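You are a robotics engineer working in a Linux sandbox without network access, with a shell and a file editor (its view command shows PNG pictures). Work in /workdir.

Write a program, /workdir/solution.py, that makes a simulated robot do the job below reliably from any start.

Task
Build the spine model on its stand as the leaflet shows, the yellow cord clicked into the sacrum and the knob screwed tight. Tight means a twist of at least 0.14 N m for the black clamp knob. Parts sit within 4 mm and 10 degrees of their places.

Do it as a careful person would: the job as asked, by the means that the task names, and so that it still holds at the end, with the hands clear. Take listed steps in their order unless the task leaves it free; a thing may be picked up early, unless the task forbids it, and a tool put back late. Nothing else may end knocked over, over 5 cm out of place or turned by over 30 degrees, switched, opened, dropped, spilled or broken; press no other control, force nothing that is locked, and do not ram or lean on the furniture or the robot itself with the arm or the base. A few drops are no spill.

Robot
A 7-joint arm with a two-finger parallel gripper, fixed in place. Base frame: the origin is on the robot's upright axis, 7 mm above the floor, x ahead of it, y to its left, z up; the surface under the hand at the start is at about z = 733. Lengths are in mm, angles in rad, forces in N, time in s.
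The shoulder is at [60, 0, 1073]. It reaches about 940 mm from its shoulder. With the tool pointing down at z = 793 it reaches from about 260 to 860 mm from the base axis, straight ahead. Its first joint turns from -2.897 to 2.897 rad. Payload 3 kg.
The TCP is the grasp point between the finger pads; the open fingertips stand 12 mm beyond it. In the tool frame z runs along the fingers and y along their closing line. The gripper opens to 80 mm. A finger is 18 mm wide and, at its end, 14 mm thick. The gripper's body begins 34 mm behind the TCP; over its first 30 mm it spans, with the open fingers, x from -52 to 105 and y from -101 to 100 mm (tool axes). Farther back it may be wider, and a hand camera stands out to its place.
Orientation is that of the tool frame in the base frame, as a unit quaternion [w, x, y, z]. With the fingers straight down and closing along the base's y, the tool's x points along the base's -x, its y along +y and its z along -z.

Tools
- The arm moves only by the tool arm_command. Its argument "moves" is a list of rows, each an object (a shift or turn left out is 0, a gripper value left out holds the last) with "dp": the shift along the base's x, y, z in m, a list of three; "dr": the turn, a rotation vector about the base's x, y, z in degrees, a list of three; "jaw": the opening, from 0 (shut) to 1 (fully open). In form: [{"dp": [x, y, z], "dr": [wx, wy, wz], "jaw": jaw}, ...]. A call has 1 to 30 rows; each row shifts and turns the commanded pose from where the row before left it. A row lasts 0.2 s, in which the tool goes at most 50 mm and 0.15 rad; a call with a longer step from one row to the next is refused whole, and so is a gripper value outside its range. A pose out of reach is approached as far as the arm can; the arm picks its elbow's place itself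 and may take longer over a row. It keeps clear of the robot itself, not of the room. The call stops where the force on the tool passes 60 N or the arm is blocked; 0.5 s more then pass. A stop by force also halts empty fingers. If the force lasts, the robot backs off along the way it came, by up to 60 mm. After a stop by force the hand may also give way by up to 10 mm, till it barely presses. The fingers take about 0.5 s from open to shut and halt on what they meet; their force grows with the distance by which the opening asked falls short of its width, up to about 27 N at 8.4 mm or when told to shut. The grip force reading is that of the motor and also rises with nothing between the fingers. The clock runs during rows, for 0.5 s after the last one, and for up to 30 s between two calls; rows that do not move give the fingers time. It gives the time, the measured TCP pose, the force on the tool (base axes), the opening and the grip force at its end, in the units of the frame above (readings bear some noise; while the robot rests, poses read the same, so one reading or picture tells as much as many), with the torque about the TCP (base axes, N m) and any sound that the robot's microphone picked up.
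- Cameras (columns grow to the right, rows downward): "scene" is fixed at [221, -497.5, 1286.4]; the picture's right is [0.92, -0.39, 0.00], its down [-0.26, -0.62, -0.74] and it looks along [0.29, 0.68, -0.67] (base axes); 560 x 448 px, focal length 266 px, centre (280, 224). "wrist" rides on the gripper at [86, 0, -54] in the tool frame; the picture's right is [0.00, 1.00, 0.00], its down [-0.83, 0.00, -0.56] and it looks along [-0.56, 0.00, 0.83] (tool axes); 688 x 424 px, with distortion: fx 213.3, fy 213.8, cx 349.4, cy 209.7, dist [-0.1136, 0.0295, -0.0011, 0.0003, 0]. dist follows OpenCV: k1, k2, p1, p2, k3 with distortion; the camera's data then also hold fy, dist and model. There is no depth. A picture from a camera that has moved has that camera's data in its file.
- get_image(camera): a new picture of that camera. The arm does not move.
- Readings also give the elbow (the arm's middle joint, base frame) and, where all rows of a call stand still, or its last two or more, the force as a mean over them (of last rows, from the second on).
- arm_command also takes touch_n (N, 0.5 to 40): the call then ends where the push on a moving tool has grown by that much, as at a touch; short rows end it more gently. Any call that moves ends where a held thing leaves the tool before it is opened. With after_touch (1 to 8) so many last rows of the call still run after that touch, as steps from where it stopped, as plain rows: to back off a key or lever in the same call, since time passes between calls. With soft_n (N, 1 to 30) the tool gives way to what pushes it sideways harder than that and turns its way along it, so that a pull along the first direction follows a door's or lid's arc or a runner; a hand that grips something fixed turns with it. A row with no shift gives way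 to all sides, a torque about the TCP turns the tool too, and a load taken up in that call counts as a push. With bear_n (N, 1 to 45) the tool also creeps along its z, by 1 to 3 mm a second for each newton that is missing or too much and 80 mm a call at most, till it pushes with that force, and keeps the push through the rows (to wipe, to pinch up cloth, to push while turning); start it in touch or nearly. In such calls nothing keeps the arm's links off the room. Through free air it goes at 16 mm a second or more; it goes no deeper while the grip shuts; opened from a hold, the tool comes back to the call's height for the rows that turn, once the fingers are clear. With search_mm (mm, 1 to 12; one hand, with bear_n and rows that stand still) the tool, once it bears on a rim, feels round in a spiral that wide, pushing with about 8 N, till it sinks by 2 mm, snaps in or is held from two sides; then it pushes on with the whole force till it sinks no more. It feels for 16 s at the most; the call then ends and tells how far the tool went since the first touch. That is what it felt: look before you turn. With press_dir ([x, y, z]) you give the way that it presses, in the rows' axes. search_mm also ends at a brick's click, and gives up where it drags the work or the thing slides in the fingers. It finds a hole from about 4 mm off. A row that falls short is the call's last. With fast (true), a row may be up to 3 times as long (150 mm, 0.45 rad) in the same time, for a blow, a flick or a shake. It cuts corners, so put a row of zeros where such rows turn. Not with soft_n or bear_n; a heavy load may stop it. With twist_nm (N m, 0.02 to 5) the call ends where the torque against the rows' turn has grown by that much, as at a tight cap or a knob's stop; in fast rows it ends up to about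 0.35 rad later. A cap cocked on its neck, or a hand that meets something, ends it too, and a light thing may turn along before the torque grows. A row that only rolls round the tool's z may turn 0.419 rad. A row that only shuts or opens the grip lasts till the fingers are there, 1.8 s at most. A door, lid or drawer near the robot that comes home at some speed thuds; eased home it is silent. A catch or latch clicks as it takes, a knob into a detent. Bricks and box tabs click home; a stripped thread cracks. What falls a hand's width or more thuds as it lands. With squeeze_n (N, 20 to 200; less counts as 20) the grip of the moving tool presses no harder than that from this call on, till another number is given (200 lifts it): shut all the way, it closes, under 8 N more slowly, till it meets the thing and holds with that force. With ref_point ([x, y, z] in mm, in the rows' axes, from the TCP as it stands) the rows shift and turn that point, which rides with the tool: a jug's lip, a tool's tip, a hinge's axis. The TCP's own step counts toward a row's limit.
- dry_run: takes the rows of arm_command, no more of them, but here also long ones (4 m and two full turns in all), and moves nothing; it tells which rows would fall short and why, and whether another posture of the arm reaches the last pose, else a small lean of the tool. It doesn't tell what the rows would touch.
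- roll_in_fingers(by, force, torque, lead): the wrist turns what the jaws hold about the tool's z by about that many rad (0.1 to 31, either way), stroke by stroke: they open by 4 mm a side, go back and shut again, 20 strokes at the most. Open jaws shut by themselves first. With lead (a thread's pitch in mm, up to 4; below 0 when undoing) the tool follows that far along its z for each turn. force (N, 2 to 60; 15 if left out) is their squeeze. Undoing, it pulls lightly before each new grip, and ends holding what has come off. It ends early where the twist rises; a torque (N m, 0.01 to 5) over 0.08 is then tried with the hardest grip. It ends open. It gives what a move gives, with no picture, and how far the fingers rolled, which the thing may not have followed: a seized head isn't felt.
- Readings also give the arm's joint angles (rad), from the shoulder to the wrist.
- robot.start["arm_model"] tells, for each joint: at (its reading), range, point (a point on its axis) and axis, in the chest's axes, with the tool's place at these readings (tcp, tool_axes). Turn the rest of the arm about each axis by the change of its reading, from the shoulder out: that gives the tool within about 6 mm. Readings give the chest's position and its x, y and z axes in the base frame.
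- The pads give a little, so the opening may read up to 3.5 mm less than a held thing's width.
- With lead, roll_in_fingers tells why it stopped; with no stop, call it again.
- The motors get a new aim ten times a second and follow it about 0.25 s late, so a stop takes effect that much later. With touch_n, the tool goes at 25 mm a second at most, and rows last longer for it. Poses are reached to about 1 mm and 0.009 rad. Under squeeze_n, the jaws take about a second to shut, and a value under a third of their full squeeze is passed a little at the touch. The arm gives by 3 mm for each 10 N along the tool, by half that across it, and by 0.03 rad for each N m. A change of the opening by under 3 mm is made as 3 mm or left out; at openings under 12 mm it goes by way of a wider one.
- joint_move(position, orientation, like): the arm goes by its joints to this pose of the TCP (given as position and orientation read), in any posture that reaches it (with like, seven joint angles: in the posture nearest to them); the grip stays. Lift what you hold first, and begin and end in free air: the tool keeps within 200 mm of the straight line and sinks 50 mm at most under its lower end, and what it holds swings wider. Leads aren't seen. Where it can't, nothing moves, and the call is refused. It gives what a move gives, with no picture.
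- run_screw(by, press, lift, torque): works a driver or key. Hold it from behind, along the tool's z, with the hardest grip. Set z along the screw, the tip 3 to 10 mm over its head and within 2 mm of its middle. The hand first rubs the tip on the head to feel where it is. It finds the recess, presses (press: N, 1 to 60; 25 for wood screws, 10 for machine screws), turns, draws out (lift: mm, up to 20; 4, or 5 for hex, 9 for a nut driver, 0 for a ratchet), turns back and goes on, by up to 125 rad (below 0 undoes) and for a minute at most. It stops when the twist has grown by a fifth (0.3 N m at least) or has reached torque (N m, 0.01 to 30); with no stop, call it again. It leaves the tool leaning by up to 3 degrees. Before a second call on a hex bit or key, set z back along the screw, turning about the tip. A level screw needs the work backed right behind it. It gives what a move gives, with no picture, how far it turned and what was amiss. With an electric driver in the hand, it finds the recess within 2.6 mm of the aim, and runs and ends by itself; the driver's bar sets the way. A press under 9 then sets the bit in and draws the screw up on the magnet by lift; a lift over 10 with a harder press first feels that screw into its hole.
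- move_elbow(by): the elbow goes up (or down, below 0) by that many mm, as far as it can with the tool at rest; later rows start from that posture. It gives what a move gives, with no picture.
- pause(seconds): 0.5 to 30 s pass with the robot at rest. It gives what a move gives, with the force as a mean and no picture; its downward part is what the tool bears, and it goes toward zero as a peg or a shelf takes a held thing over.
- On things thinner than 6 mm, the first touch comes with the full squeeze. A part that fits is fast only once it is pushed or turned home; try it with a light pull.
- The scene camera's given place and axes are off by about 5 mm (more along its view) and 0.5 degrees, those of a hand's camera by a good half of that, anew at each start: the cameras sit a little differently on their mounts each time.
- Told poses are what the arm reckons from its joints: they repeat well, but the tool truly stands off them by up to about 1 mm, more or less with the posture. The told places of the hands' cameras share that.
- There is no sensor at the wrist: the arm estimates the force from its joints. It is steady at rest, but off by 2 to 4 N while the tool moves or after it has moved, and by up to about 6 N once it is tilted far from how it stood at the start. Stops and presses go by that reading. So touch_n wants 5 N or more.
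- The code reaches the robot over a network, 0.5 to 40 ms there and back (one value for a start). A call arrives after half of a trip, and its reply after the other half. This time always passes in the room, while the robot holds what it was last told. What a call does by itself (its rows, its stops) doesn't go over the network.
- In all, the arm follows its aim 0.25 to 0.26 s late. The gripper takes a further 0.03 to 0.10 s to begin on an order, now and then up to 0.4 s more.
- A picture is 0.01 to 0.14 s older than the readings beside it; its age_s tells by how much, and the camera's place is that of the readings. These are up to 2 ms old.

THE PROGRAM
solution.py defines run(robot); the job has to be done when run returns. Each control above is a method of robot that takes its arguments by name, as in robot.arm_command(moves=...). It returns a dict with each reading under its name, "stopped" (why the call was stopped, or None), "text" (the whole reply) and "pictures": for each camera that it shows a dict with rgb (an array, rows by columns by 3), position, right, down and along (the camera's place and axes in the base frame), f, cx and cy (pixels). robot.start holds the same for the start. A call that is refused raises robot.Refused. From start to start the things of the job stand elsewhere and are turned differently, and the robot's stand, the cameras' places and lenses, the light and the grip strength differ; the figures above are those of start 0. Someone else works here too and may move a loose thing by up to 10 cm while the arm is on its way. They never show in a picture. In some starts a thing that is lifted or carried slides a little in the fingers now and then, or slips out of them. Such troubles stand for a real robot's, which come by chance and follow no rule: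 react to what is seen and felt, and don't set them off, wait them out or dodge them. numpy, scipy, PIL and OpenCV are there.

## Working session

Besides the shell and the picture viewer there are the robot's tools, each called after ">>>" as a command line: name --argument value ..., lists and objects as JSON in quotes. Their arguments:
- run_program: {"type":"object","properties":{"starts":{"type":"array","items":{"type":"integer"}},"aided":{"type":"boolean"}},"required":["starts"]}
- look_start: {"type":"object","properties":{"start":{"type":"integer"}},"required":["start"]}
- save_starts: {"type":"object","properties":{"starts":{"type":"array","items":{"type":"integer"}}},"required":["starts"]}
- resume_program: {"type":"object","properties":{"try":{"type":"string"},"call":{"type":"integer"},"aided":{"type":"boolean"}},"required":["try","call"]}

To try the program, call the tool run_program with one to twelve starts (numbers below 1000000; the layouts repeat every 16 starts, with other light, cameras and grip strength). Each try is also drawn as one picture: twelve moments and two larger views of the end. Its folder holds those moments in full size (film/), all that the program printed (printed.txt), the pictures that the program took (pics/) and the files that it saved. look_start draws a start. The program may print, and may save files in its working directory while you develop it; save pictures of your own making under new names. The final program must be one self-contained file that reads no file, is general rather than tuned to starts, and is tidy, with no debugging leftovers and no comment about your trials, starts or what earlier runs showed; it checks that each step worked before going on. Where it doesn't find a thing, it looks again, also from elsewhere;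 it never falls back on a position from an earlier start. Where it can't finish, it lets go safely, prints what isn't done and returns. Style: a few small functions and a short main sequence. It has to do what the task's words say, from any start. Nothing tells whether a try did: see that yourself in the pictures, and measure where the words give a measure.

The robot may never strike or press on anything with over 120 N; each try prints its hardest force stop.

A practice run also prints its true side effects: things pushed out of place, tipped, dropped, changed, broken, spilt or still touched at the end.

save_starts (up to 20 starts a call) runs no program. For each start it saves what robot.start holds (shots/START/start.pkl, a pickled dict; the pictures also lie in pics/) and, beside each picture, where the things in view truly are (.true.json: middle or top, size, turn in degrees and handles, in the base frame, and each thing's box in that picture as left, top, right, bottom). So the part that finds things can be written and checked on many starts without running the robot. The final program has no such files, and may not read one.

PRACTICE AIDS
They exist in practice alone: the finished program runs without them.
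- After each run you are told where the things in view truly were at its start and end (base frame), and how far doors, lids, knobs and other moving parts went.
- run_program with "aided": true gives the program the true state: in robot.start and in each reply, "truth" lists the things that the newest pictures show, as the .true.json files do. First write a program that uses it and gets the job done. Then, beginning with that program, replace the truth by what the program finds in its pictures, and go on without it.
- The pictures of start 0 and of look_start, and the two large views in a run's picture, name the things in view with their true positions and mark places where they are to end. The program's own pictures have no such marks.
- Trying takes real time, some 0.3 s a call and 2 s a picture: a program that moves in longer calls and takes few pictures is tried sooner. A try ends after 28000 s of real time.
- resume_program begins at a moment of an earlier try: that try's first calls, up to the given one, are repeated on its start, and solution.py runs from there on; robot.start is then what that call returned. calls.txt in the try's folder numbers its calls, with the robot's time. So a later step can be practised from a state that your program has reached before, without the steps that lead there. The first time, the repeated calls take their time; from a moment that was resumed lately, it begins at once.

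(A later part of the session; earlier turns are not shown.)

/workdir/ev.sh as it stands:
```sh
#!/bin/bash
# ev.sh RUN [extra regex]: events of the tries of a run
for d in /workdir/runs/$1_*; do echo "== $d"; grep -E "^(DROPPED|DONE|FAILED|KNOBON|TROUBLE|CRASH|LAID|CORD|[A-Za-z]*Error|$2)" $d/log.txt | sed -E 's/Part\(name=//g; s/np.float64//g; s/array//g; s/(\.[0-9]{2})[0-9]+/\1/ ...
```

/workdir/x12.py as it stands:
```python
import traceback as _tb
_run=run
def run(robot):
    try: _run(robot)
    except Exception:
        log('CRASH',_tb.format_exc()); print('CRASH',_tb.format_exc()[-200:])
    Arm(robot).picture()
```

>>> run_program --starts '[0,5,13]' --aided true

```text
start 0: the program ran to its end; ended at 1154 s after 819 calls; force stops 0; side effects: none; picture: runs/028_start0/film.png
truly, at the start (base frame, mm): model stand middle [476.0, -76.0, 881.0], turned 113.0 degrees; model sacrum middle [695.0, 102.0, 758.0], turned 25.0 degrees; grey spinal disc middle [583.0, -302.0, 738.0], turned 54.0 degrees; red tipped vertebra middle [691.0, 583.0, 748.0], turned -140.0 degrees; red spinal disc middle [522.0, 139.0, 738.0], turned 126.0 degrees; orange tipped vertebra middle [374.0, 278.0, 748.0], turned -131.0 degrees; grey spinal disc middle [747.0, -256.0, 738.0], turned 84.0 degrees; green tipped vertebra middle [735.0, 262.0, 748.0], turned -48.0 degrees; grey spinal disc middle [443.0, -224.0, 738.0], turned -115.0 degrees; blue tipped vertebra middle [875.0, -210.0, 748.0], turned -152.0 degrees; grey spinal disc middle [721.0, -66.0, 738.0], turned 148.0 degrees; purple tipped vertebra middle [355.0, 485.0, 748.0], turned -48.0 degrees; grey spinal disc middle [794.0, 8.0, 738.0], turned -26.0 degrees; black tipped vertebra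 middle [619.0, 386.0, 748.0], turned 32.0 degrees; yellow spinal cord rod middle [798.0, -147.0, 861.0], turned 13.0 degrees; black clamp knob middle [811.0, -81.0, 742.0], turned -99.0 degrees
truly, at the end (base frame, mm): model stand middle [475.0, -74.0, 881.0], turned 115.0 degrees; model sacrum middle [473.0, -76.0, 774.0], turned 115.0 degrees; grey spinal disc middle [583.0, -302.0, 738.0], turned 54.0 degrees; red tipped vertebra middle [691.0, 583.0, 748.0], turned -140.0 degrees; red spinal disc middle [522.0, 139.0, 738.0], turned 126.0 degrees; orange tipped vertebra middle [463.0, -80.0, 815.0], turned 113.0 degrees; grey spinal disc middle [747.0, -256.0, 738.0], turned 84.0 degrees; green tipped vertebra middle [790.0, 277.0, 748.0], turned -47.0 degrees; grey spinal disc middle [443.0, -224.0, 738.0], turned -115.0 degrees; blue tipped vertebra middle [875.0, -210.0, 748.0], turned -152.0 degrees; grey spinal disc middle [721.0, -66.0, 738.0], turned 148.0 degrees; purple tipped vertebra middle [355.0, 485.0, 748.0], turned -48.0 degrees; grey spinal disc middle [794.0, 8.0, 738.0], turned -26.0 degrees; black tipped vertebra middle [619.0, 386.0, 748.0], turned 32.0 degrees; yellow spinal cord rod middle [459.0, -83.0, 887.0], turned -156.0 degrees; black clamp knob middle [484.0, -70.0, 1033.0], turned 67.0 degrees

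start 5: the program ran to its end; ended at 1143 s after 776 calls; force stops 0; side effects: none; picture: runs/028_start5/film.png
truly, at the start (base frame, mm): model stand middle [710.0, -41.0, 896.0], turned -68.0 degrees; model sacrum middle [594.0, 190.0, 768.0], turned 97.0 degrees; grey spinal disc middle [571.0, -495.0, 747.0], turned 128.0 degrees; red tipped vertebra middle [699.0, 441.0, 758.0], turned 87.0 degrees; red spinal disc middle [520.0, -139.0, 747.0], turned -175.0 degrees; orange tipped vertebra middle [462.0, 213.0, 758.0], turned 41.0 degrees; grey spinal disc middle [408.0, -152.0, 747.0], turned -171.0 degrees; green tipped vertebra middle [724.0, 281.0, 758.0], turned -148.0 degrees; grey spinal disc middle [467.0, -215.0, 747.0], turned -141.0 degrees; blue tipped vertebra middle [639.0, -218.0, 758.0], turned -60.0 degrees; grey spinal disc middle [667.0, -438.0, 747.0], turned 15.0 degrees; purple tipped vertebra middle [777.0, 154.0, 758.0], turned -94.0 degrees; grey spinal disc middle [835.0, -413.0, 747.0], turned 122.0 degrees; black tipped vertebra middle [446.0, 19.0, 758.0], turned -14.0 degrees; yellow spinal cord rod middle [749.0, -282.0, 875.0], turned 5.0 degrees; black clamp knob middle [690.0, -350.0, 751.0], turned -65.0 degrees
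truly, at the end (base frame, mm): model stand middle [710.0, -41.0, 896.0], turned -68.0 degrees; model sacrum middle [711.0, -40.0, 784.0], turned -68.0 degrees; grey spinal disc middle [571.0, -495.0, 747.0], turned 128.0 degrees; red tipped vertebra middle [699.0, 441.0, 758.0], turned 87.0 degrees; red spinal disc middle [520.0, -139.0, 747.0], turned -175.0 degrees; orange tipped vertebra middle [722.0, -39.0, 827.0], turned -74.0 degrees; grey spinal disc middle [408.0, -152.0, 747.0], turned -171.0 degrees; green tipped vertebra middle [723.0, -37.0, 854.0], turned -72.0 degrees; grey spinal disc middle [467.0, -215.0, 747.0], turned -141.0 degrees; blue tipped vertebra middle [639.0, -218.0, 758.0], turned -60.0 degrees; grey spinal disc middle [667.0, -438.0, 747.0], turned 15.0 degrees; purple tipped vertebra middle [777.0, 154.0, 758.0], turned -94.0 degrees; grey spinal disc middle [835.0, -413.0, 747.0], turned 122.0 degrees; black tipped vertebra middle [446.0, 19.0, 758.0], turned -14.0 degrees; yellow spinal cord rod middle [726.0, -34.0, 902.0], turned 143.0 degrees; black clamp knob middle [700.0, -45.0, 1054.0], turned -48.0 degrees

start 13: the program ran to its end; ended at 1203 s after 831 calls; force stops 0; side effects: none; picture: runs/028_start13/film.png
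truly, at the start (base frame, mm): model stand middle [649.0, 158.0, 882.0], turned -69.0 degrees; model sacrum middle [418.0, -27.0, 764.0], turned 71.0 degrees; grey spinal disc middle [518.0, 142.0, 745.0], turned 8.0 degrees; red tipped vertebra middle [601.0, 551.0, 755.0], turned -130.0 degrees; red spinal disc middle [625.0, -17.0, 745.0], turned 112.0 degrees; orange tipped vertebra middle [428.0, 114.0, 755.0], turned 85.0 degrees; grey spinal disc middle [838.0, -134.0, 745.0], turned 20.0 degrees; green tipped vertebra middle [706.0, 382.0, 755.0], turned 81.0 degrees; grey spinal disc middle [647.0, -240.0, 745.0], turned 26.0 degrees; blue tipped vertebra middle [815.0, -6.0, 755.0], turned -45.0 degrees; grey spinal disc middle [647.0, -356.0, 745.0], turned 78.0 degrees; purple tipped vertebra middle [312.0, 250.0, 755.0], turned -2.0 degrees; grey spinal disc middle [748.0, -234.0, 745.0], turned 123.0 degrees; black tipped vertebra middle [445.0, 537.0, 755.0], turned 149.0 degrees; yellow spinal cord rod middle [742.0, -123.0, 863.0], turned 12.0 degrees; black clamp knob middle [615.0, -138.0, 749.0], turned -77.0 degrees
truly, at the end (base frame, mm): model stand middle [651.0, 167.0, 882.0], turned -62.0 degrees; model sacrum middle [653.0, 168.0, 780.0], turned -61.0 degrees; grey spinal disc middle [518.0, 142.0, 745.0], turned 8.0 degrees; red tipped vertebra middle [601.0, 551.0, 755.0], turned -130.0 degrees; red spinal disc middle [625.0, -17.0, 745.0], turned 112.0 degrees; orange tipped vertebra middle [661.0, 173.0, 819.0], turned -58.0 degrees; grey spinal disc middle [838.0, -134.0, 745.0], turned 20.0 degrees; green tipped vertebra middle [661.0, 174.0, 844.0], turned -59.0 degrees; grey spinal disc middle [647.0, -240.0, 745.0],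 turned 26.0 degrees; blue tipped vertebra middle [815.0, -6.0, 755.0], turned -45.0 degrees; grey spinal disc middle [647.0, -356.0, 745.0], turned 78.0 degrees; purple tipped vertebra middle [312.0, 250.0, 755.0], turned -2.0 degrees; grey spinal disc middle [748.0, -234.0, 745.0], turned 123.0 degrees; black tipped vertebra middle [445.0, 537.0, 755.0], turned 149.0 degrees; yellow spinal cord rod middle [667.0, 175.0, 888.0], turned 78.0 degrees; black clamp knob middle [643.0, 163.0, 1028.0], turned 5.0 degrees
```

```bash
cd /workdir; ./ev.sh 028 "grip|bore 0.[5-9]|bore 1" 170
```

```text
== /workdir/runs/028_start0
grip sacrum 56.8 57.53 [-6.05 11.41 -2.7 ] -50
DROPPED sacrum [582. 243. 904.] [('model sa', [430, 385, 758], -11, 180)]
TROUBLE the sacrum slipped out of the fingers
grip sacrum 57.0 56.52 [ -0.32  11.1  -48.67] 0
grip sacrum 50.5 50.47 [ -0.01  -7.71 -25.24] 0
grip sacrum 50.5 50.47 [  0.14  -8.01 -25.24] 0
grip sacrum 50.8 50.47 [ -0.64  -7.51 -25.24] 0
grip sacrum 56.8 57.53 [-5.46 11.41 -2.2 ] -50
DONE sacrum []
grip cord 10.0 10.09 [  0.02   0.08 -15.21] 0
DROPPED cord [ 582.  242. 1104.] [('yellow s', [557, 205, 738], -81, 90)]
TROUBLE the cord slipped out of the fingers
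grip cord 8.8 10.09 [   0.     -8.93 -120.81] 0
CORD [([460.0, -83.0, 920.0], -157.0, 1)] [461.13 -82.3  922.28] [460.08 -82.46 801.15]
DONE cord []
grip L4 49.5 51.07 [-0.   -5.98 -6.77] 55
LAID L4 True [('orange t', [369, 285, 746], -74, 176)]
grip L4 49.5 51.07 [ -0.    -4.78 -24.57] -40
grip L4 50.2 51.07 [-0.   -0.08 -7.77] 0
grip L4 49.8 51.07 [-0.   -1.48 -2.07] -12
DONE L4 []
LAID L3 False []
grip L3 47.0 48.45 [ 0.   -2.   -1.97] -12
TROUBLE the stand has been moved
DONE L3 []
bore 0.97
grip knob 27.2 28.26 [ 0.   -4.09 -1.3 ] -30
LAID knob True [('black cl', [686, 85, 742], -117, 180)]
grip knob 27.2 28.26 [ -0.     0.57 -16.17] -5
LAID knob True [('black cl', [681, 75, 742], 160, 180)]
grip knob 26.5 28.26 [ -0.    -5.96 -17.47] 45
grip knob 27.5 28.26 [-0.   -8.24 -8.74] 0
grip knob 27.5 28.26 [ 0.   -9.94 -4.37] -40
bore 0.99
grip knob 27.5 28.26 [ 0.05  0.   -1.1 ] 0
bore 0.98
grip knob 27.5 28.26 [-0.05 -0.   -0.3 ] 0
KNOBON []
CRASH Traceback (most recent call last):
SystemError
SystemError
== /workdir/runs/028_start13
grip sacrum 54.7 55.29 [-5.5  10.96 -2.52] -50
DROPPED sacrum [553. 297. 911.] []
TROUBLE the sacrum slipped out of the fingers
grip sacrum 54.4 54.32 [ -0.43  10.67 -48.18] 0
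grip sacrum 54.7 54.32 [ -0.59  10.67 -47.28] 0
grip sacrum 48.6 48.50 [ -0.39  -7.95 -24.25] 0
grip sacrum 48.6 48.50 [  0.7   -6.45 -24.25] 0
grip sacrum 55.1 55.29 [ 0.34 10.96 -7.82] 0
grip sacrum 54.4 55.29 [ 7.28 10.96 -3.52] 65
DONE sacrum []
grip cord 9.4 9.70 [  0.    -0.85 -14.11] 0
DROPPED cord [ 553.  296. 1110.] [('yellow s', [639, 314, 745], -88, 90)]
TROUBLE the cord slipped out of the fingers
grip cord 8.3 9.70 [  -9.55    5.52 -117.01] 5
CORD [([663.0, 164.0, 922.0], 71.0, 0)] [662.94 163.51 919.86] [663.73 163.13 803.74]
DONE cord []
grip L4 47.5 49.08 [-0.   -4.35 -6.34] -35
LAID L4 True [('orange t', [464, 29, 753], -89, 176)]
grip L4 47.9 49.08 [ -0.    -3.92 -18.79] -35
grip L4 48.2 49.08 [ 0.    0.1  -6.04] 0
grip L4 47.5 49.08 [ 0.    0.09 -1.44] 0
DONE L4 []
grip L3 45.0 46.56 [ 0.    4.95 -7.64] 45
LAID L3 True [('green ti', [633, 345, 837], -61, 91)]
grip L3 45.4 46.56 [  0.    -4.19 -18.78] -35
grip L3 45.4 46.56 [-0.    0.18 -1.34] 0
DONE L3 []
bore 0.99
grip knob 26.3 27.16 [-0.   -5.64 -0.38] 50
LAID knob True [('black cl', [595, -131, 753], 67, 87)]
grip knob 27.4 27.16 [ -0.    -5.9  -13.47] 45
LAID knob True [('black cl', [595, -133, 749], 149, 180)]
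grip knob 26.3 27.16 [ -0.    -3.83 -17.18] -35
grip knob 26.3 27.16 [-0.   -7.4  -8.52] 0
grip knob 26.3 27.16 [ -0.  -10.5  -4.4] -40
bore 1.00
grip knob 25.9 27.16 [-0.56 -0.   -1.18] 0
bore 0.99
grip knob 25.9 27.16 [-0.03 -0.    0.02] 0
KNOBON []
CRASH Traceback (most recent call last):
SystemError
SystemError
== /workdir/runs/028_start5
grip sacrum 59.5 59.90 [-6.22 11.88 -2.47] -50
DROPPED sacrum [604. 187. 912.] []
TROUBLE the sacrum slipped out of the fingers
grip sacrum 59.5 59.90 [ 5.68 11.88 -2.47] -50
DONE sacrum []
grip cord 10.5 10.50 [ -0.     0.09 -16.3 ] 0
DROPPED cord [ 604.  188. 1113.] [('yellow s', [584, 185, 747], -81, 90)]
TROUBLE the cord slipped out of the fingers
grip cord 8.8 10.50 [   0.     -9.52 -125.72] 0
grip cord 8.8 10.50 [   0.     -8.72 -126.02] 0
CORD [([727.0, -34.0, 938.0], 143.0, 0)] [725.93 -34.42 936.65] [725.96 -34.5  811.09]
DONE cord []
grip L4 51.4 53.17 [ 0.   -4.74 -3.25] -40
LAID L4 True [('orange t', [466, 182, 755], -68, 176)]
grip L4 51.4 53.17 [  0.    -4.78 -24.37] -40
grip L4 52.1 53.17 [-0.   -0.2  -6.75] 0
grip L4 51.4 53.17 [ 0.    0.32 -1.85] 0
DONE L4 []
grip L3 48.6 50.44 [-0.    5.38 -8.45] 45
LAID L3 True [('green ti', [672, 289, 834], -72, 76)]
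grip L3 48.6 50.44 [ -0.    -5.   -24.97] -40
grip L3 49.3 50.44 [ 0.   -0.44 -6.85] 0
grip L3 48.6 50.44 [-0.    0.27 -2.15] 0
DONE L3 []
bore 1.00
grip knob 28.0 29.42 [-0.   -5.59 -2.44] 50
LAID knob True [('black cl', [571, -363, 756], 53, 87)]
grip knob 28.7 29.42 [ -0.    -6.86 -13.07] -30
LAID knob True [('black cl', [570, -361, 751], 1, 180)]
grip knob 28.3 29.42 [  0.    -5.7  -17.48] 45
grip knob 28.3 29.42 [-0.   -7.26 -9.41] 0
grip knob 28.0 29.42 [ -0.   -10.56  -4.39] -40
grip knob 28.0 29.42 [ -0.11   0.11 -16.97] 0
grip knob 27.6 29.42 [  0.    -5.22 -17.27] 45
grip knob 18.9 18.91 [ -0.25 -11.36  -9.46] 0
grip knob 29.4 29.42 [ 0.   -5.96 -4.97] 40
bore 1.01
grip knob 28.3 29.42 [-0.19  0.   -1.14] 0
bore 1.01
grip knob 28.3 29.42 [-0.18  0.   -1.14] 0
KNOBON []
CRASH Traceback (most recent call last):
SystemError
SystemError
```

```bash
cd /workdir && ls && wc -l src/*.py main.py && cat mk.sh && cat main.py
```

```text
base.py
col0.py
dbg.py
e1.py
e2.py
e3.py
ed1.py
ed2.py
ed3.py
ev.sh
kin0.py
lg.sh
lib0.py
main.py
mk.sh
mont.py
pics
rep.py
runs
shots
show.py
solution.py
src
src_v1
src_v2
src_v3
src_v4
start0
t1.py
t2.py
t3.py
t4.py
ta.py
tb.py
tc.py
tf.py
tf2.py
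tg.py
ti.py
ti2.py
ti3.py
ti4.py
ti5.py
ti6.py
ti7.py
ti8.py
tk.py
tl.py
tm.py
tp.py
tq.py
tq2.py
tq3.py
tq4.py
tr.py
tr1.py
tr2.py
tr3.py
tr4.py
tr5.py
tr6.py
tr7.py
ts.py
tv1.py
tv2.py
tv3.py
ty.py
v
v1.png
x1.py
x10.py
x11.py
x12.py
x13.py
x14.py
x15.py
x2.py
x3.py
x4.py
x5.py
x6.py
x7.py
x8.py
x9.py
  102 src/a_head.py
  103 src/b_kin.py
  248 src/c_vis.py
   71 src/d_arm.py
  383 src/e_bench.py
  141 src/f_plan.py
  134 src/g_survey.py
  115 src/h_find.py
  303 src/i_hold.py
  281 src/j_fit.py
   13 main.py
 1894 total
#!/bin/bash
# mk.sh ["settings" experiment.py]
cd /workdir; (cat src/*.py main.py dbg.py; echo "import os; $1"; [ -n "$2" ] && cat $2; cat x12.py) > solution.py; python3 -c "import ast;ast.parse(open('solution.py').read())"
def run(robot):
    arm, done = Arm(robot), []
    try:
        bench = prepare(arm)
        done = bench.built
        draw_stand_in(arm, bench)
        for name in ORDER:
            do_step(arm, bench, name)
            done.append(name)
        rise(arm, bench)
        print("The spine model is built.")
    except (Trouble, robot.Refused) as trouble:
        print(f"Stopped: {trouble}. Not done: {', '.join(ORDER[len(done):]) or 'raising the hand'}.")
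```

```bash
cd /workdir && cat src/a_head.py src/b_kin.py src/c_vis.py
```

```text
"""Build the spine model: sacrum, cord, six discs and six vertebrae in turn, then the knob.

Lengths are in mm and angles in degrees (joint angles in rad). Poses are 4 x 4 matrices.
A part's frame sits in the middle of its top face, on its rod hole, with y toward the cord.
Sizes are those of the nominal kit; the kit's scale and the table's height are measured.
"""
from collections import Counter
from copy import copy
from dataclasses import dataclass, field, replace
from itertools import cycle, product

import cv2
import numpy as np
from scipy import ndimage
from scipy.optimize import least_squares
from scipy.spatial.transform import Rotation

# The leaflet's steps 2 to 16.
ORDER = ["sacrum", "cord", "grey disc", "L5", "red disc", "L4", "grey disc", "L3",
         "grey disc", "L2", "grey disc", "L1", "grey disc", "T12", "knob"]
HEIGHT = {"sacrum": 50.0, "cord": 242.0, "disc": 10.0, "vertebra": 26.0, "knob": 18.0, "stand": 16.0}
COLOUR = {"grey disc": "grey", "red disc": "red", "cord": "yellow", "knob": "dark"}  # all else is bone
OVAL = {"grey disc": (22.7, 15.9), "red disc": (22.7, 15.9), "sacrum": (28.0, 18.5),
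        "L5": (27.1, 18.0), "L4": (25.8, 17.4), "L3": (24.5, 17.0), "L2": (23.2, 16.6),
        "L1": (21.9, 16.3), "T12": (20.6, 16.0), "vertebra": (25.0, 17.0), "knob": (13.7, 13.7),
        "cord": (5.0, 5.0)}
# The vertebrae's tips as log colours against the bone: red, orange, green, blue, purple, black.
VERTEBRAE = {"L5": (0.9, 0.25), "L4": (0.45, -0.35), "L3": (-0.7, -0.3), "L2": (-0.7, 0.6),
             "L1": (0.2, 0.7), "T12": (-0.15, 0.2)}
ROD_HEIGHT, ROD_RADIUS = 294.0, 3.0
CORD_LENGTH, CORD_RADIUS, CORD_OFFSET, SOCKET_DEPTH = 230.0, 5.0, 28.0, 28.0
UP = np.array([0.0, 0.0, 1.0])


class Trouble(Exception):
    """A step did not work out."""


# ---------------------------------------------------------------- geometry

def turn(axis, degrees):
    return Rotation.from_euler(axis, degrees, degrees=True).as_matrix()


def pose_of(position, rotation):
    pose = np.eye(4)
    pose[:3, :3], pose[:3, 3] = rotation, position
    return pose


def upright(position, yaw):
    return pose_of(position, turn("z", yaw))


def hand_pose(position, yaw, lean=0.0):
    """Fingers down, the camera looking toward yaw; a positive lean raises the camera."""
    return pose_of(position, turn("z", yaw) @ turn("y", 180 + lean))


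def shifted(pose, shift):
    return pose_of(pose[:3, 3] + shift, pose[:3, :3])


def place(pose, points):
    return np.asarray(points, float) @ pose[:3, :3].T + pose[:3, 3]


def bearing(vector):
    return np.degrees(np.arctan2(vector[1], vector[0]))


def wrap(angle, period=360.0):
    return (angle + period / 2) % period - period / 2


def unit(vectors):
    return vectors / np.maximum(np.linalg.norm(vectors, axis=-1, keepdims=True), 1e-9)


def apart(a, b):
    """Horizontal distance."""
    return float(np.hypot(a[0] - b[0], a[1] - b[1]))


def circle(count):
    angles = np.arange(count) * 2 * np.pi / count
    return np.stack([np.cos(angles), np.sin(angles), 0 * angles], -1)


def difference(start, goal):
    """Shift and rotation vector from one pose to another, also for stacks of poses."""
    rotation = goal[..., :3, :3] @ np.swapaxes(start[..., :3, :3], -1, -2)
    return goal[..., :3, 3] - start[..., :3, 3], Rotation.from_matrix(rotation).as_rotvec()


def poses_between(start, goal, count):
    shift, twist = difference(start, goal)
    return np.array([pose_of(start[:3, 3] + shift * t,
                             Rotation.from_rotvec(twist * t).as_matrix() @ start[:3, :3])
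                     for t in np.linspace(0, 1, count)])


# ---------------------------------------------------------------- the arm's shape

# Per joint: link length, offset and twist, then the sign and zero of its reading.
CHAIN = [(0, 0, 0, 1, 0), (0, 0, -90, 1, 0), (0, 316, 90, 1, 0), (82.5, 0, 90, -1, 0),
         (-82.5, 384, -90, 1, 0), (0, 0, 90, -1, np.pi), (88, 207, 90, 1, np.pi)]
LINKS = [pose_of(turn("x", twist) @ [length, 0, offset], turn("x", twist))
         for length, offset, twist, _, _ in CHAIN]
# Balls (x, y, z, radius) that cover the elbow, the forearm, the wrist and the hand.
BALLS = {
    3: [(0, 0, -55, 75), (0, 0, 55, 75), (-82, 70, 0, 72)],
    4: [(0, 0, -280, 70), (0, 0, -220, 68), (0, 50, -180, 58), (0, 80, -130, 48),
        (0, 88, -90, 48), (0, 92, -50, 48), (0, 80, 0, 62), (0, 30, 0, 62)],
    5: [(0, 0, 8, 60), (45, 0, 0, 56), (88, 35, 0, 54), (88, -15, 0, 54)],
    6: [(0, 0, -175, 50), (0, 0, -135, 50), (0, -62, -122, 30),
        (40, 0, -100, 14), (62, 0, -100, 14), (84, 0, -95, 16)]
       + [(x, y, z, radius) for y in (-8, 8) for x, z, radius in ((88, -78, 24), (84, -62, 16))]
       + [(-38, y, z, 14) for y in (-8, 8) for z in (-59, -80, -100)]
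       + [(x, y, -44, 10) for x in (-9, 9) for y in range(-91, 92, 14)]
       + [(0, y, z, 19) for y in range(-84, 85, 21) for z in (-62, -82)],
}


def finger_balls(opening):
    return [(0, side * (opening / 2 + out), z, radius) for side in (-1, 1)
            for out, z, radius in ((7, 3, 9), (12, -10, 11), (18, -24, 12))]


class Chain:
    """Kinematics of the arm, for many sets of joint angles at once."""

    def __init__(self, start):
        model = start["arm_model"]
        chest = pose_of(start["chest position"], np.array(start["chest axes"]).T)
        self.shoulder = place(chest, model["point"][0])
        self.low, self.high = (np.array(model["range"]) + [0.06, -0.06]).T
        self.floor = self.shoulder[2] - 333  # the table's top, give or take a centimetre
        self.low[3] = 0.56  # the elbow stays a little short of stretched

    def frames(self, joints):
        frame, frames = upright(self.shoulder, 0), []
        for link, (*_, sign, zero), reading in zip(LINKS, CHAIN, joints.T):
            angle = sign * reading + zero
            spin = np.tile(np.eye(4), (len(joints), 1, 1))
            spin[:, 0, 0] = spin[:, 1, 1] = np.cos(angle)
            spin[:, 1, 0], spin[:, 0, 1] = np.sin(angle), -np.sin(angle)
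            frame = frame @ link @ spin
            frames.append(frame)
        return np.stack(frames, 1)

    def solve(self, joints, goals, rounds=8, swivel=1.0):
        """The joint angles nearest to the given ones at the goals, and which got there."""
        freedom, signs = np.array([1, 1, swivel, 1, 1, 1, 1])[:, None], np.array(CHAIN)[:, 3:4]
        for _ in range(rounds):
            frames = self.frames(joints)
            shift, twist = difference(frames[:, 6], goals)
            error = np.hstack([shift / 1000, twist])
            reached = np.abs(error).max(1) < 5e-4
            if reached.all():
                break
            axes, levers = frames[:, :, :3, 2] * signs, frames[:, 6:, :3, 3] - frames[:, :, :3, 3]
            effect = np.concatenate([np.cross(axes, levers / 1000), axes], -1)
            normal = np.swapaxes(effect, 1, 2) @ (freedom * effect) + 1e-6 * np.eye(6)
            step = ((freedom * effect) @ np.linalg.solve(normal, error[..., None]))[..., 0]
            step /= np.maximum(1, np.abs(step).max(1, keepdims=True) / 0.35)
            joints = np.clip(joints + step, self.low, self.high)
        return joints, reached

    def postures(self, goal, swivels):
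        """Joint angles that reach a pose, with the elbow swung aside by these amounts."""
        azimuth = np.radians(bearing(goal[:3, 3] - self.shoulder))
        roll = azimuth - np.radians(bearing(goal[:3, 1]) - 90)
        middle = (self.low[6] + self.high[6]) / 2
        roll = middle + wrap(roll - middle, 2 * np.pi)
        seeds = np.array([[azimuth - 0.7 * s, 0.5, s, 1.7, 0, 0.9, roll] for s in swivels])
        joints, reached = self.solve(seeds, goal, rounds=25, swivel=0.0)
        return joints[reached]

    def follow(self, joints, paths):
        """Joint angles along paths of poses, and which paths can be followed."""
        steps, possible = [], True
        for goals in np.swapaxes(paths, 0, 1):
            joints, reached = self.solve(joints, goals)
            possible = possible & reached
            steps.append(joints)
        return np.stack(steps, 1), possible

    def clearance(self, joints, posts, carried):
        """Per set of joint angles, the least gap to upright posts (x, y, radius, top) or from arm to table."""
        frames = self.frames(joints)
        centres, radii = [], []
        for link, balls in BALLS.items():
            balls = np.array(balls + carried if link == 6 else balls, float)
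            centres.append(np.einsum("nij,kj->nki", frames[:, link, :3, :3], balls[:, :3])
                           + frames[:, link, None, :3, 3])
            radii.append(balls[:, 3] + (8 if link < 6 else 0))
        x, y, z = np.concatenate(centres, 1).astype(np.float32).transpose(2, 0, 1)[..., None]
        posts = np.asarray(posts, np.float32)
        aside = np.maximum(np.sqrt((x - posts[:, 0]) ** 2 + (y - posts[:, 1]) ** 2) - posts[:, 2], 0)
        gaps = np.sqrt((aside ** 2 + np.maximum(z - posts[:, 3], 0) ** 2).min(-1))
        radii = np.concatenate(radii)
        return (np.where(radii > 45, np.minimum(gaps, z[..., 0] - self.floor), gaps) - radii).min(1)


# ---------------------------------------------------------------- pictures

class Picture:
    """A hand camera picture in log colours: red over green, blue over green, brightness."""

    def __init__(self, data, tool, opening, mount):
        self.data, self.tool, self.mount = data, tool, mount
        axes = np.array([data["right"], data["down"], data["along"]], float).T
        self.told = pose_of(data["position"], axes)
        rgb = cv2.GaussianBlur(np.asarray(data["rgb"], np.float32), (0, 0), 0.6)
        self.grey = rgb.mean(-1)
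        red, green, blue = np.log(rgb + 4).transpose(2, 0, 1)
        self.colour = np.dstack([red - green, blue - green, (red + green + blue) / 3])
        self.rgb = rgb
        self.free = np.ones_like(self.grey)  # 0 where the view is blocked
        self.hide_hand(opening)

    @property
    def camera(self):
        """The camera's pose, corrected by the error of its mount as far as it is known."""
        return self.told @ self.mount

    def hide(self, corners):
        cv2.fillConvexPoly(self.free, cv2.convexHull(self.project(corners).astype(np.int32)), 0)

    def hide_hand(self, opening):
        self.free[int(self.project(place(self.tool, [20, 0, -31]))[1]):] = 0
        for side in (-1, 1):
            self.hide(place(self.tool, [(x, side * (opening / 2 + out), z) for x in (-13, 13)
                                        for out, z in ((-2, 15), (19, 15), (36, -15), (36, -34), (-2, -34))]))

    def without(self, posts, level):
        """A copy that leaves out upright posts (x, y, radius, top) as far as they stand over a level."""
        other = copy(self)
        other.free = self.free.copy()
        for x, y, radius, top in posts:
            if top > level + 8:
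                other.hide(np.vstack([circle(8) * (radius + 2) + [x, y, z] for z in np.linspace(level, top, 6)]))
        return other

    def project(self, points):
        camera, data = self.camera, self.data
        local = (np.asarray(points, float) - camera[:3, 3]) @ camera[:3, :3]
        x, y = np.moveaxis(np.clip(local[..., :2] / np.maximum(local[..., 2:], 1), -4, 4), -1, 0)
        k1, k2, p1, p2, k3 = data.get("dist", np.zeros(5))
        r2 = x * x + y * y
        gain = 1 + r2 * (k1 + r2 * (k2 + r2 * k3))
        u = x * gain + 2 * p1 * x * y + p2 * (r2 + 2 * x * x)
        v = y * gain + 2 * p2 * x * y + p1 * (r2 + 2 * y * y)
        return np.stack([data["f"] * u + data["cx"], data.get("fy", data["f"]) * v + data["cy"]], -1)

    def sample(self, image, points):
        """An image's values at rows of points in the room, and which of those are in view."""
        pixels = self.project(points).astype(np.float32)
        values = cv2.remap(image, pixels, None, cv2.INTER_CUBIC, borderMode=cv2.BORDER_REPLICATE)
        return values, cv2.remap(self.free, pixels, None, cv2.INTER_NEAREST) > 0


class Grid:
    """A level square of points, to look at pictures from straight above."""

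    def __init__(self, centre, half, step):
        self.step = step
        ticks = np.arange(-round(half / step), round(half / step) + 1) * step
        x, y = np.meshgrid(ticks, ticks)
        self.points = np.dstack([x, y, 0 * x]) + centre
        self.radius = np.hypot(x, y)

    def merge(self, pictures, images, favour=8):
        """The mean of one image per picture, in favour of the steepest views."""
        total, weights = 0.0, 1e-9
        for picture, image in zip(pictures, images):
            values, seen = picture.sample(image.astype(np.float32), self.points)
            weight = seen * np.abs(unit(picture.camera[:3, 3] - self.points)[..., 2]) ** favour
            total, weights = total + values * weight, weights + weight
        return total / weights

    def ring_mean(self, values, inner, outer):
        """At each point, the mean of the values between two distances from it."""
        distance = Grid(np.zeros(3), outer, self.step).radius
        ring = (distance >= inner) & (distance < outer)
        return cv2.filter2D(values, -1, ring / ring.sum())


def colour_mask(picture, table, name, shade=0.12):
    """Where a picture has the named colour; colours are judged against the table's."""
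    red, blue, light = (picture.colour - table).transpose(2, 0, 1)
    tinted = np.hypot(cv2.blur(red, (3, 3)), cv2.blur(blue, (3, 3))) > 0.085
    if name == "table":
        return ~tinted
    bare = (~tinted * picture.free).astype(np.float32)
    light = light - (cv2.blur(light * bare, (121, 121)) + 1e-3 * np.median(light)) / (
        cv2.blur(bare, (121, 121)) + 1e-3)
    masks = {"bone": (red > 0.12) & (red < 0.5) & (red - blue > 0.07) & (blue > -0.3) & (light > -shade),
             "grey": (blue > 0.065) & (blue - red > 0.02) & (light > -shade),
             "red": (red > 0.55) & (blue > -0.3),
             "yellow": (blue < -0.4) & (red > 0.12) & (red < 0.6),
             "dark": (light < -0.15) & (red + blue - light > 0.35) & (red < 0.4)}
    return masks[name]


def filled(mask, area):
    """The mask without its holes of less than that many cells."""
    labels, _ = ndimage.label(~mask)
    return mask | (np.bincount(labels.ravel()) < area)[labels]


def largest(mask):
    labels, count = ndimage.label(mask)
    if not count:
        raise Trouble("the pictures do not show what was looked for")
    return labels == 1 + np.argmax(np.bincount(labels.ravel())[1:])


def blobs(grid, mask):
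    """Middle, inner radius and area of each patch that is thicker than a bone's spurs."""
    depth = ndimage.distance_transform_edt(filled(mask, 170 / grid.step ** 2)) * grid.step
    cores, count = ndimage.label(depth >= 9)
    distance, nearest = ndimage.distance_transform_edt(cores == 0, return_indices=True)
    labels = cores[tuple(nearest)] * (distance * grid.step < 9)
    for label in range(1, count + 1):
        inside = labels == label
        radius = depth[inside].max()
        core = inside & (depth > radius - 2.5)
        yield grid.points[core].mean(0), radius, inside.sum() * grid.step ** 2


def find_hole(picture, guess, reach, radius=3.7):
    """The middle of the dark hole in a level face near the guess, or None."""
    grid = Grid(guess, reach + radius + 6, 0.25)
    grey, seen = picture.sample(picture.grey, grid.points)
    inner = grid.ring_mean(grey, 0, radius - 0.7)
    outer, square = (grid.ring_mean(image, radius + 1, radius + 4) for image in (grey, grey ** 2))
    score = (outer - inner - np.sqrt(np.maximum(square - outer ** 2, 0))) / (outer + 1)
    best = np.unravel_index(np.argmax(score * seen * (grid.radius <= reach)), score.shape)
    if score[best] < 0.08 or not seen[best] or grid.radius[best] > reach:
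        return None
    darkness = np.clip(((outer[best] - grey) / (outer[best] - inner[best]) - 0.3) / 0.3, 0, 1)
    centre = grid.points[best]
    for _ in range(3):
        weight = darkness * (np.linalg.norm(grid.points - centre, axis=-1) < radius + 1.3)
        centre = np.tensordot(weight, grid.points, 2) / weight.sum()
    return centre


def edge_profiles(picture, points, normals, offsets):
    """How sharply the colour changes at these offsets across an outline; 0 where hidden."""
    lines = points[:, None] + normals[:, None] * np.asarray(offsets)[:, None]
    per_mm = np.linalg.norm(picture.project(points + normals) - picture.project(points), axis=-1)
    half = (normals * 0.7 / np.maximum(per_mm, 0.1)[:, None])[:, None]
    (inner, seen), (outer, also) = (picture.sample(picture.rgb, lines + s * half) for s in (-1, 1))
    return np.linalg.norm(inner - outer, axis=-1) * (seen & also).all(1, keepdims=True)


def outline_score(pictures, model, values):
    """How much of an edge there is, on average, along a model's outline."""
    return np.mean([np.sqrt(edge_profiles(picture, *model(values, picture), [0.0])).mean()
                    for picture in pictures])


def fit_outline(pictures, model, values, free, reaches=(3.0, 1.5, 1.0)):
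    """Adjust the free values till the model's outline lies on the edges in the pictures.

    Returns the values and the share of the visible outline that found its edge."""
    values = np.array(values, float)

    def changed(numbers):
        trial = values.copy()
        trial[free] = numbers
        return trial

    def misses(numbers):
        return np.concatenate([
            ((picture.project(model(changed(numbers), picture)[0]) - pixels) * across).sum(1)[found]
            for picture, (pixels, across, found, _) in zip(pictures, edges)])

    for reach in reaches:
        edges = [nearest_edges(picture, *model(values, picture), reach) for picture in pictures]
        if sum(found.sum() for _, _, found, _ in edges) < 12:
            return values, 0.0
        result = least_squares(misses, values[free], loss="cauchy", f_scale=0.4, x_scale="jac",
                               max_nfev=12)
        values = changed(result.x)
    return values, (np.abs(result.fun) < 0.8).sum() / sum(seen.sum() for *_, seen in edges)


def nearest_edges(picture, points, normals, reach):
    """The strongest edge across each point of an outline, as pixels and pixel normals."""
    pixel_size = np.linalg.norm(points - picture.camera[:3, 3], axis=1).min() / picture.data["f"]
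    offsets = np.linspace(-1, 1, 41) * max(reach, 1.5 * pixel_size)
    profiles = ndimage.gaussian_filter1d(edge_profiles(picture, points, normals, offsets), 1.5)
    best, seen = profiles.argmax(1), profiles.max(1) > 0
    found = (profiles.max(1) > 4) & (best > 0) & (best < len(offsets) - 1)
    along = np.gradient(picture.project(points), axis=0)
    return (picture.project(points + normals * offsets[best, None]),
            unit(along[:, ::-1] * [1, -1]), found, seen)


def flat_model(points, normals, height=0.0):
    """A level outline, its near side that much lower; values: x, y, z, yaw and scale."""
    def model(values, picture):
        pose = upright(values[:3], values[3])
        rim, outward = place(pose, points * values[4]), normals @ pose[:3, :3].T
        near = ((picture.camera[:3, 3] - rim) * outward).sum(1) > 0
        return rim - np.outer(near, UP) * height * values[4], outward
    return model


def oval_model(name, height=0.0):
    """A part's top face or, given its height, its silhouette, which is all that the black knob shows."""
    wide, deep = OVAL[name]
    return flat_model(circle(72) * [wide, deep, 0], unit(circle(72) * [deep, wide, 0]),
                      HEIGHT[name] if name == "knob" else height)


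def plate_model():
    """The stand's rounded plate, about the foot of its rod."""
    rim = circle(120) * 110
    core = np.clip(rim, [-50, -45, 0], [50, 45, 0])
    return flat_model(core + 25 * unit(rim - core) + [0, 10, 0], unit(rim - core), 13.0)


def pole_model(radius, depths):
    """A pole's end and its flanks at these depths; values: its tip, and its two slopes."""
    def model(values, picture):
        axis = values[:3] - np.outer(depths, [values[3], values[4], 1.0])
        facing = turn("z", bearing(values[:3] - picture.camera[:3, 3]) - 90)
        side, end = np.tile(facing[:, 0], (len(depths), 1)), circle(24)[2:11] @ facing.T
        return (np.vstack([axis[::-1] + radius * side, values[:3] + 2.5 * end, axis - radius * side]),
                np.vstack([side, end, -side]))
    return model


def best_fit(pictures, model, trials):
    return max(map(np.array, trials), key=lambda values: outline_score(pictures, model, values))


def fit_pole(pictures, guess, radius, depths, free):
    """The tip and slopes of the pole that ends near the guess, and the share of edges found."""
    model, end = pole_model(radius, depths), pole_model(radius, [])
    values = best_fit(pictures, model, ([*at, 0, 0] for at in Grid(guess, 8, 0.8).points.reshape(-1, 3)))
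    values, _ = fit_outline(pictures, model, values, free, (1.5, 1.0))
    levels = np.arange(-7, 12.1, 0.25)
    scores = np.array([outline_score(pictures, end, values + [0, 0, z, 0, 0]) for z in levels])
    values[2] += levels[np.argmax(scores[:-20] - np.maximum(scores[10:-10], scores[20:]))]
    return fit_outline(pictures, model, values, free, (0.8,))
```

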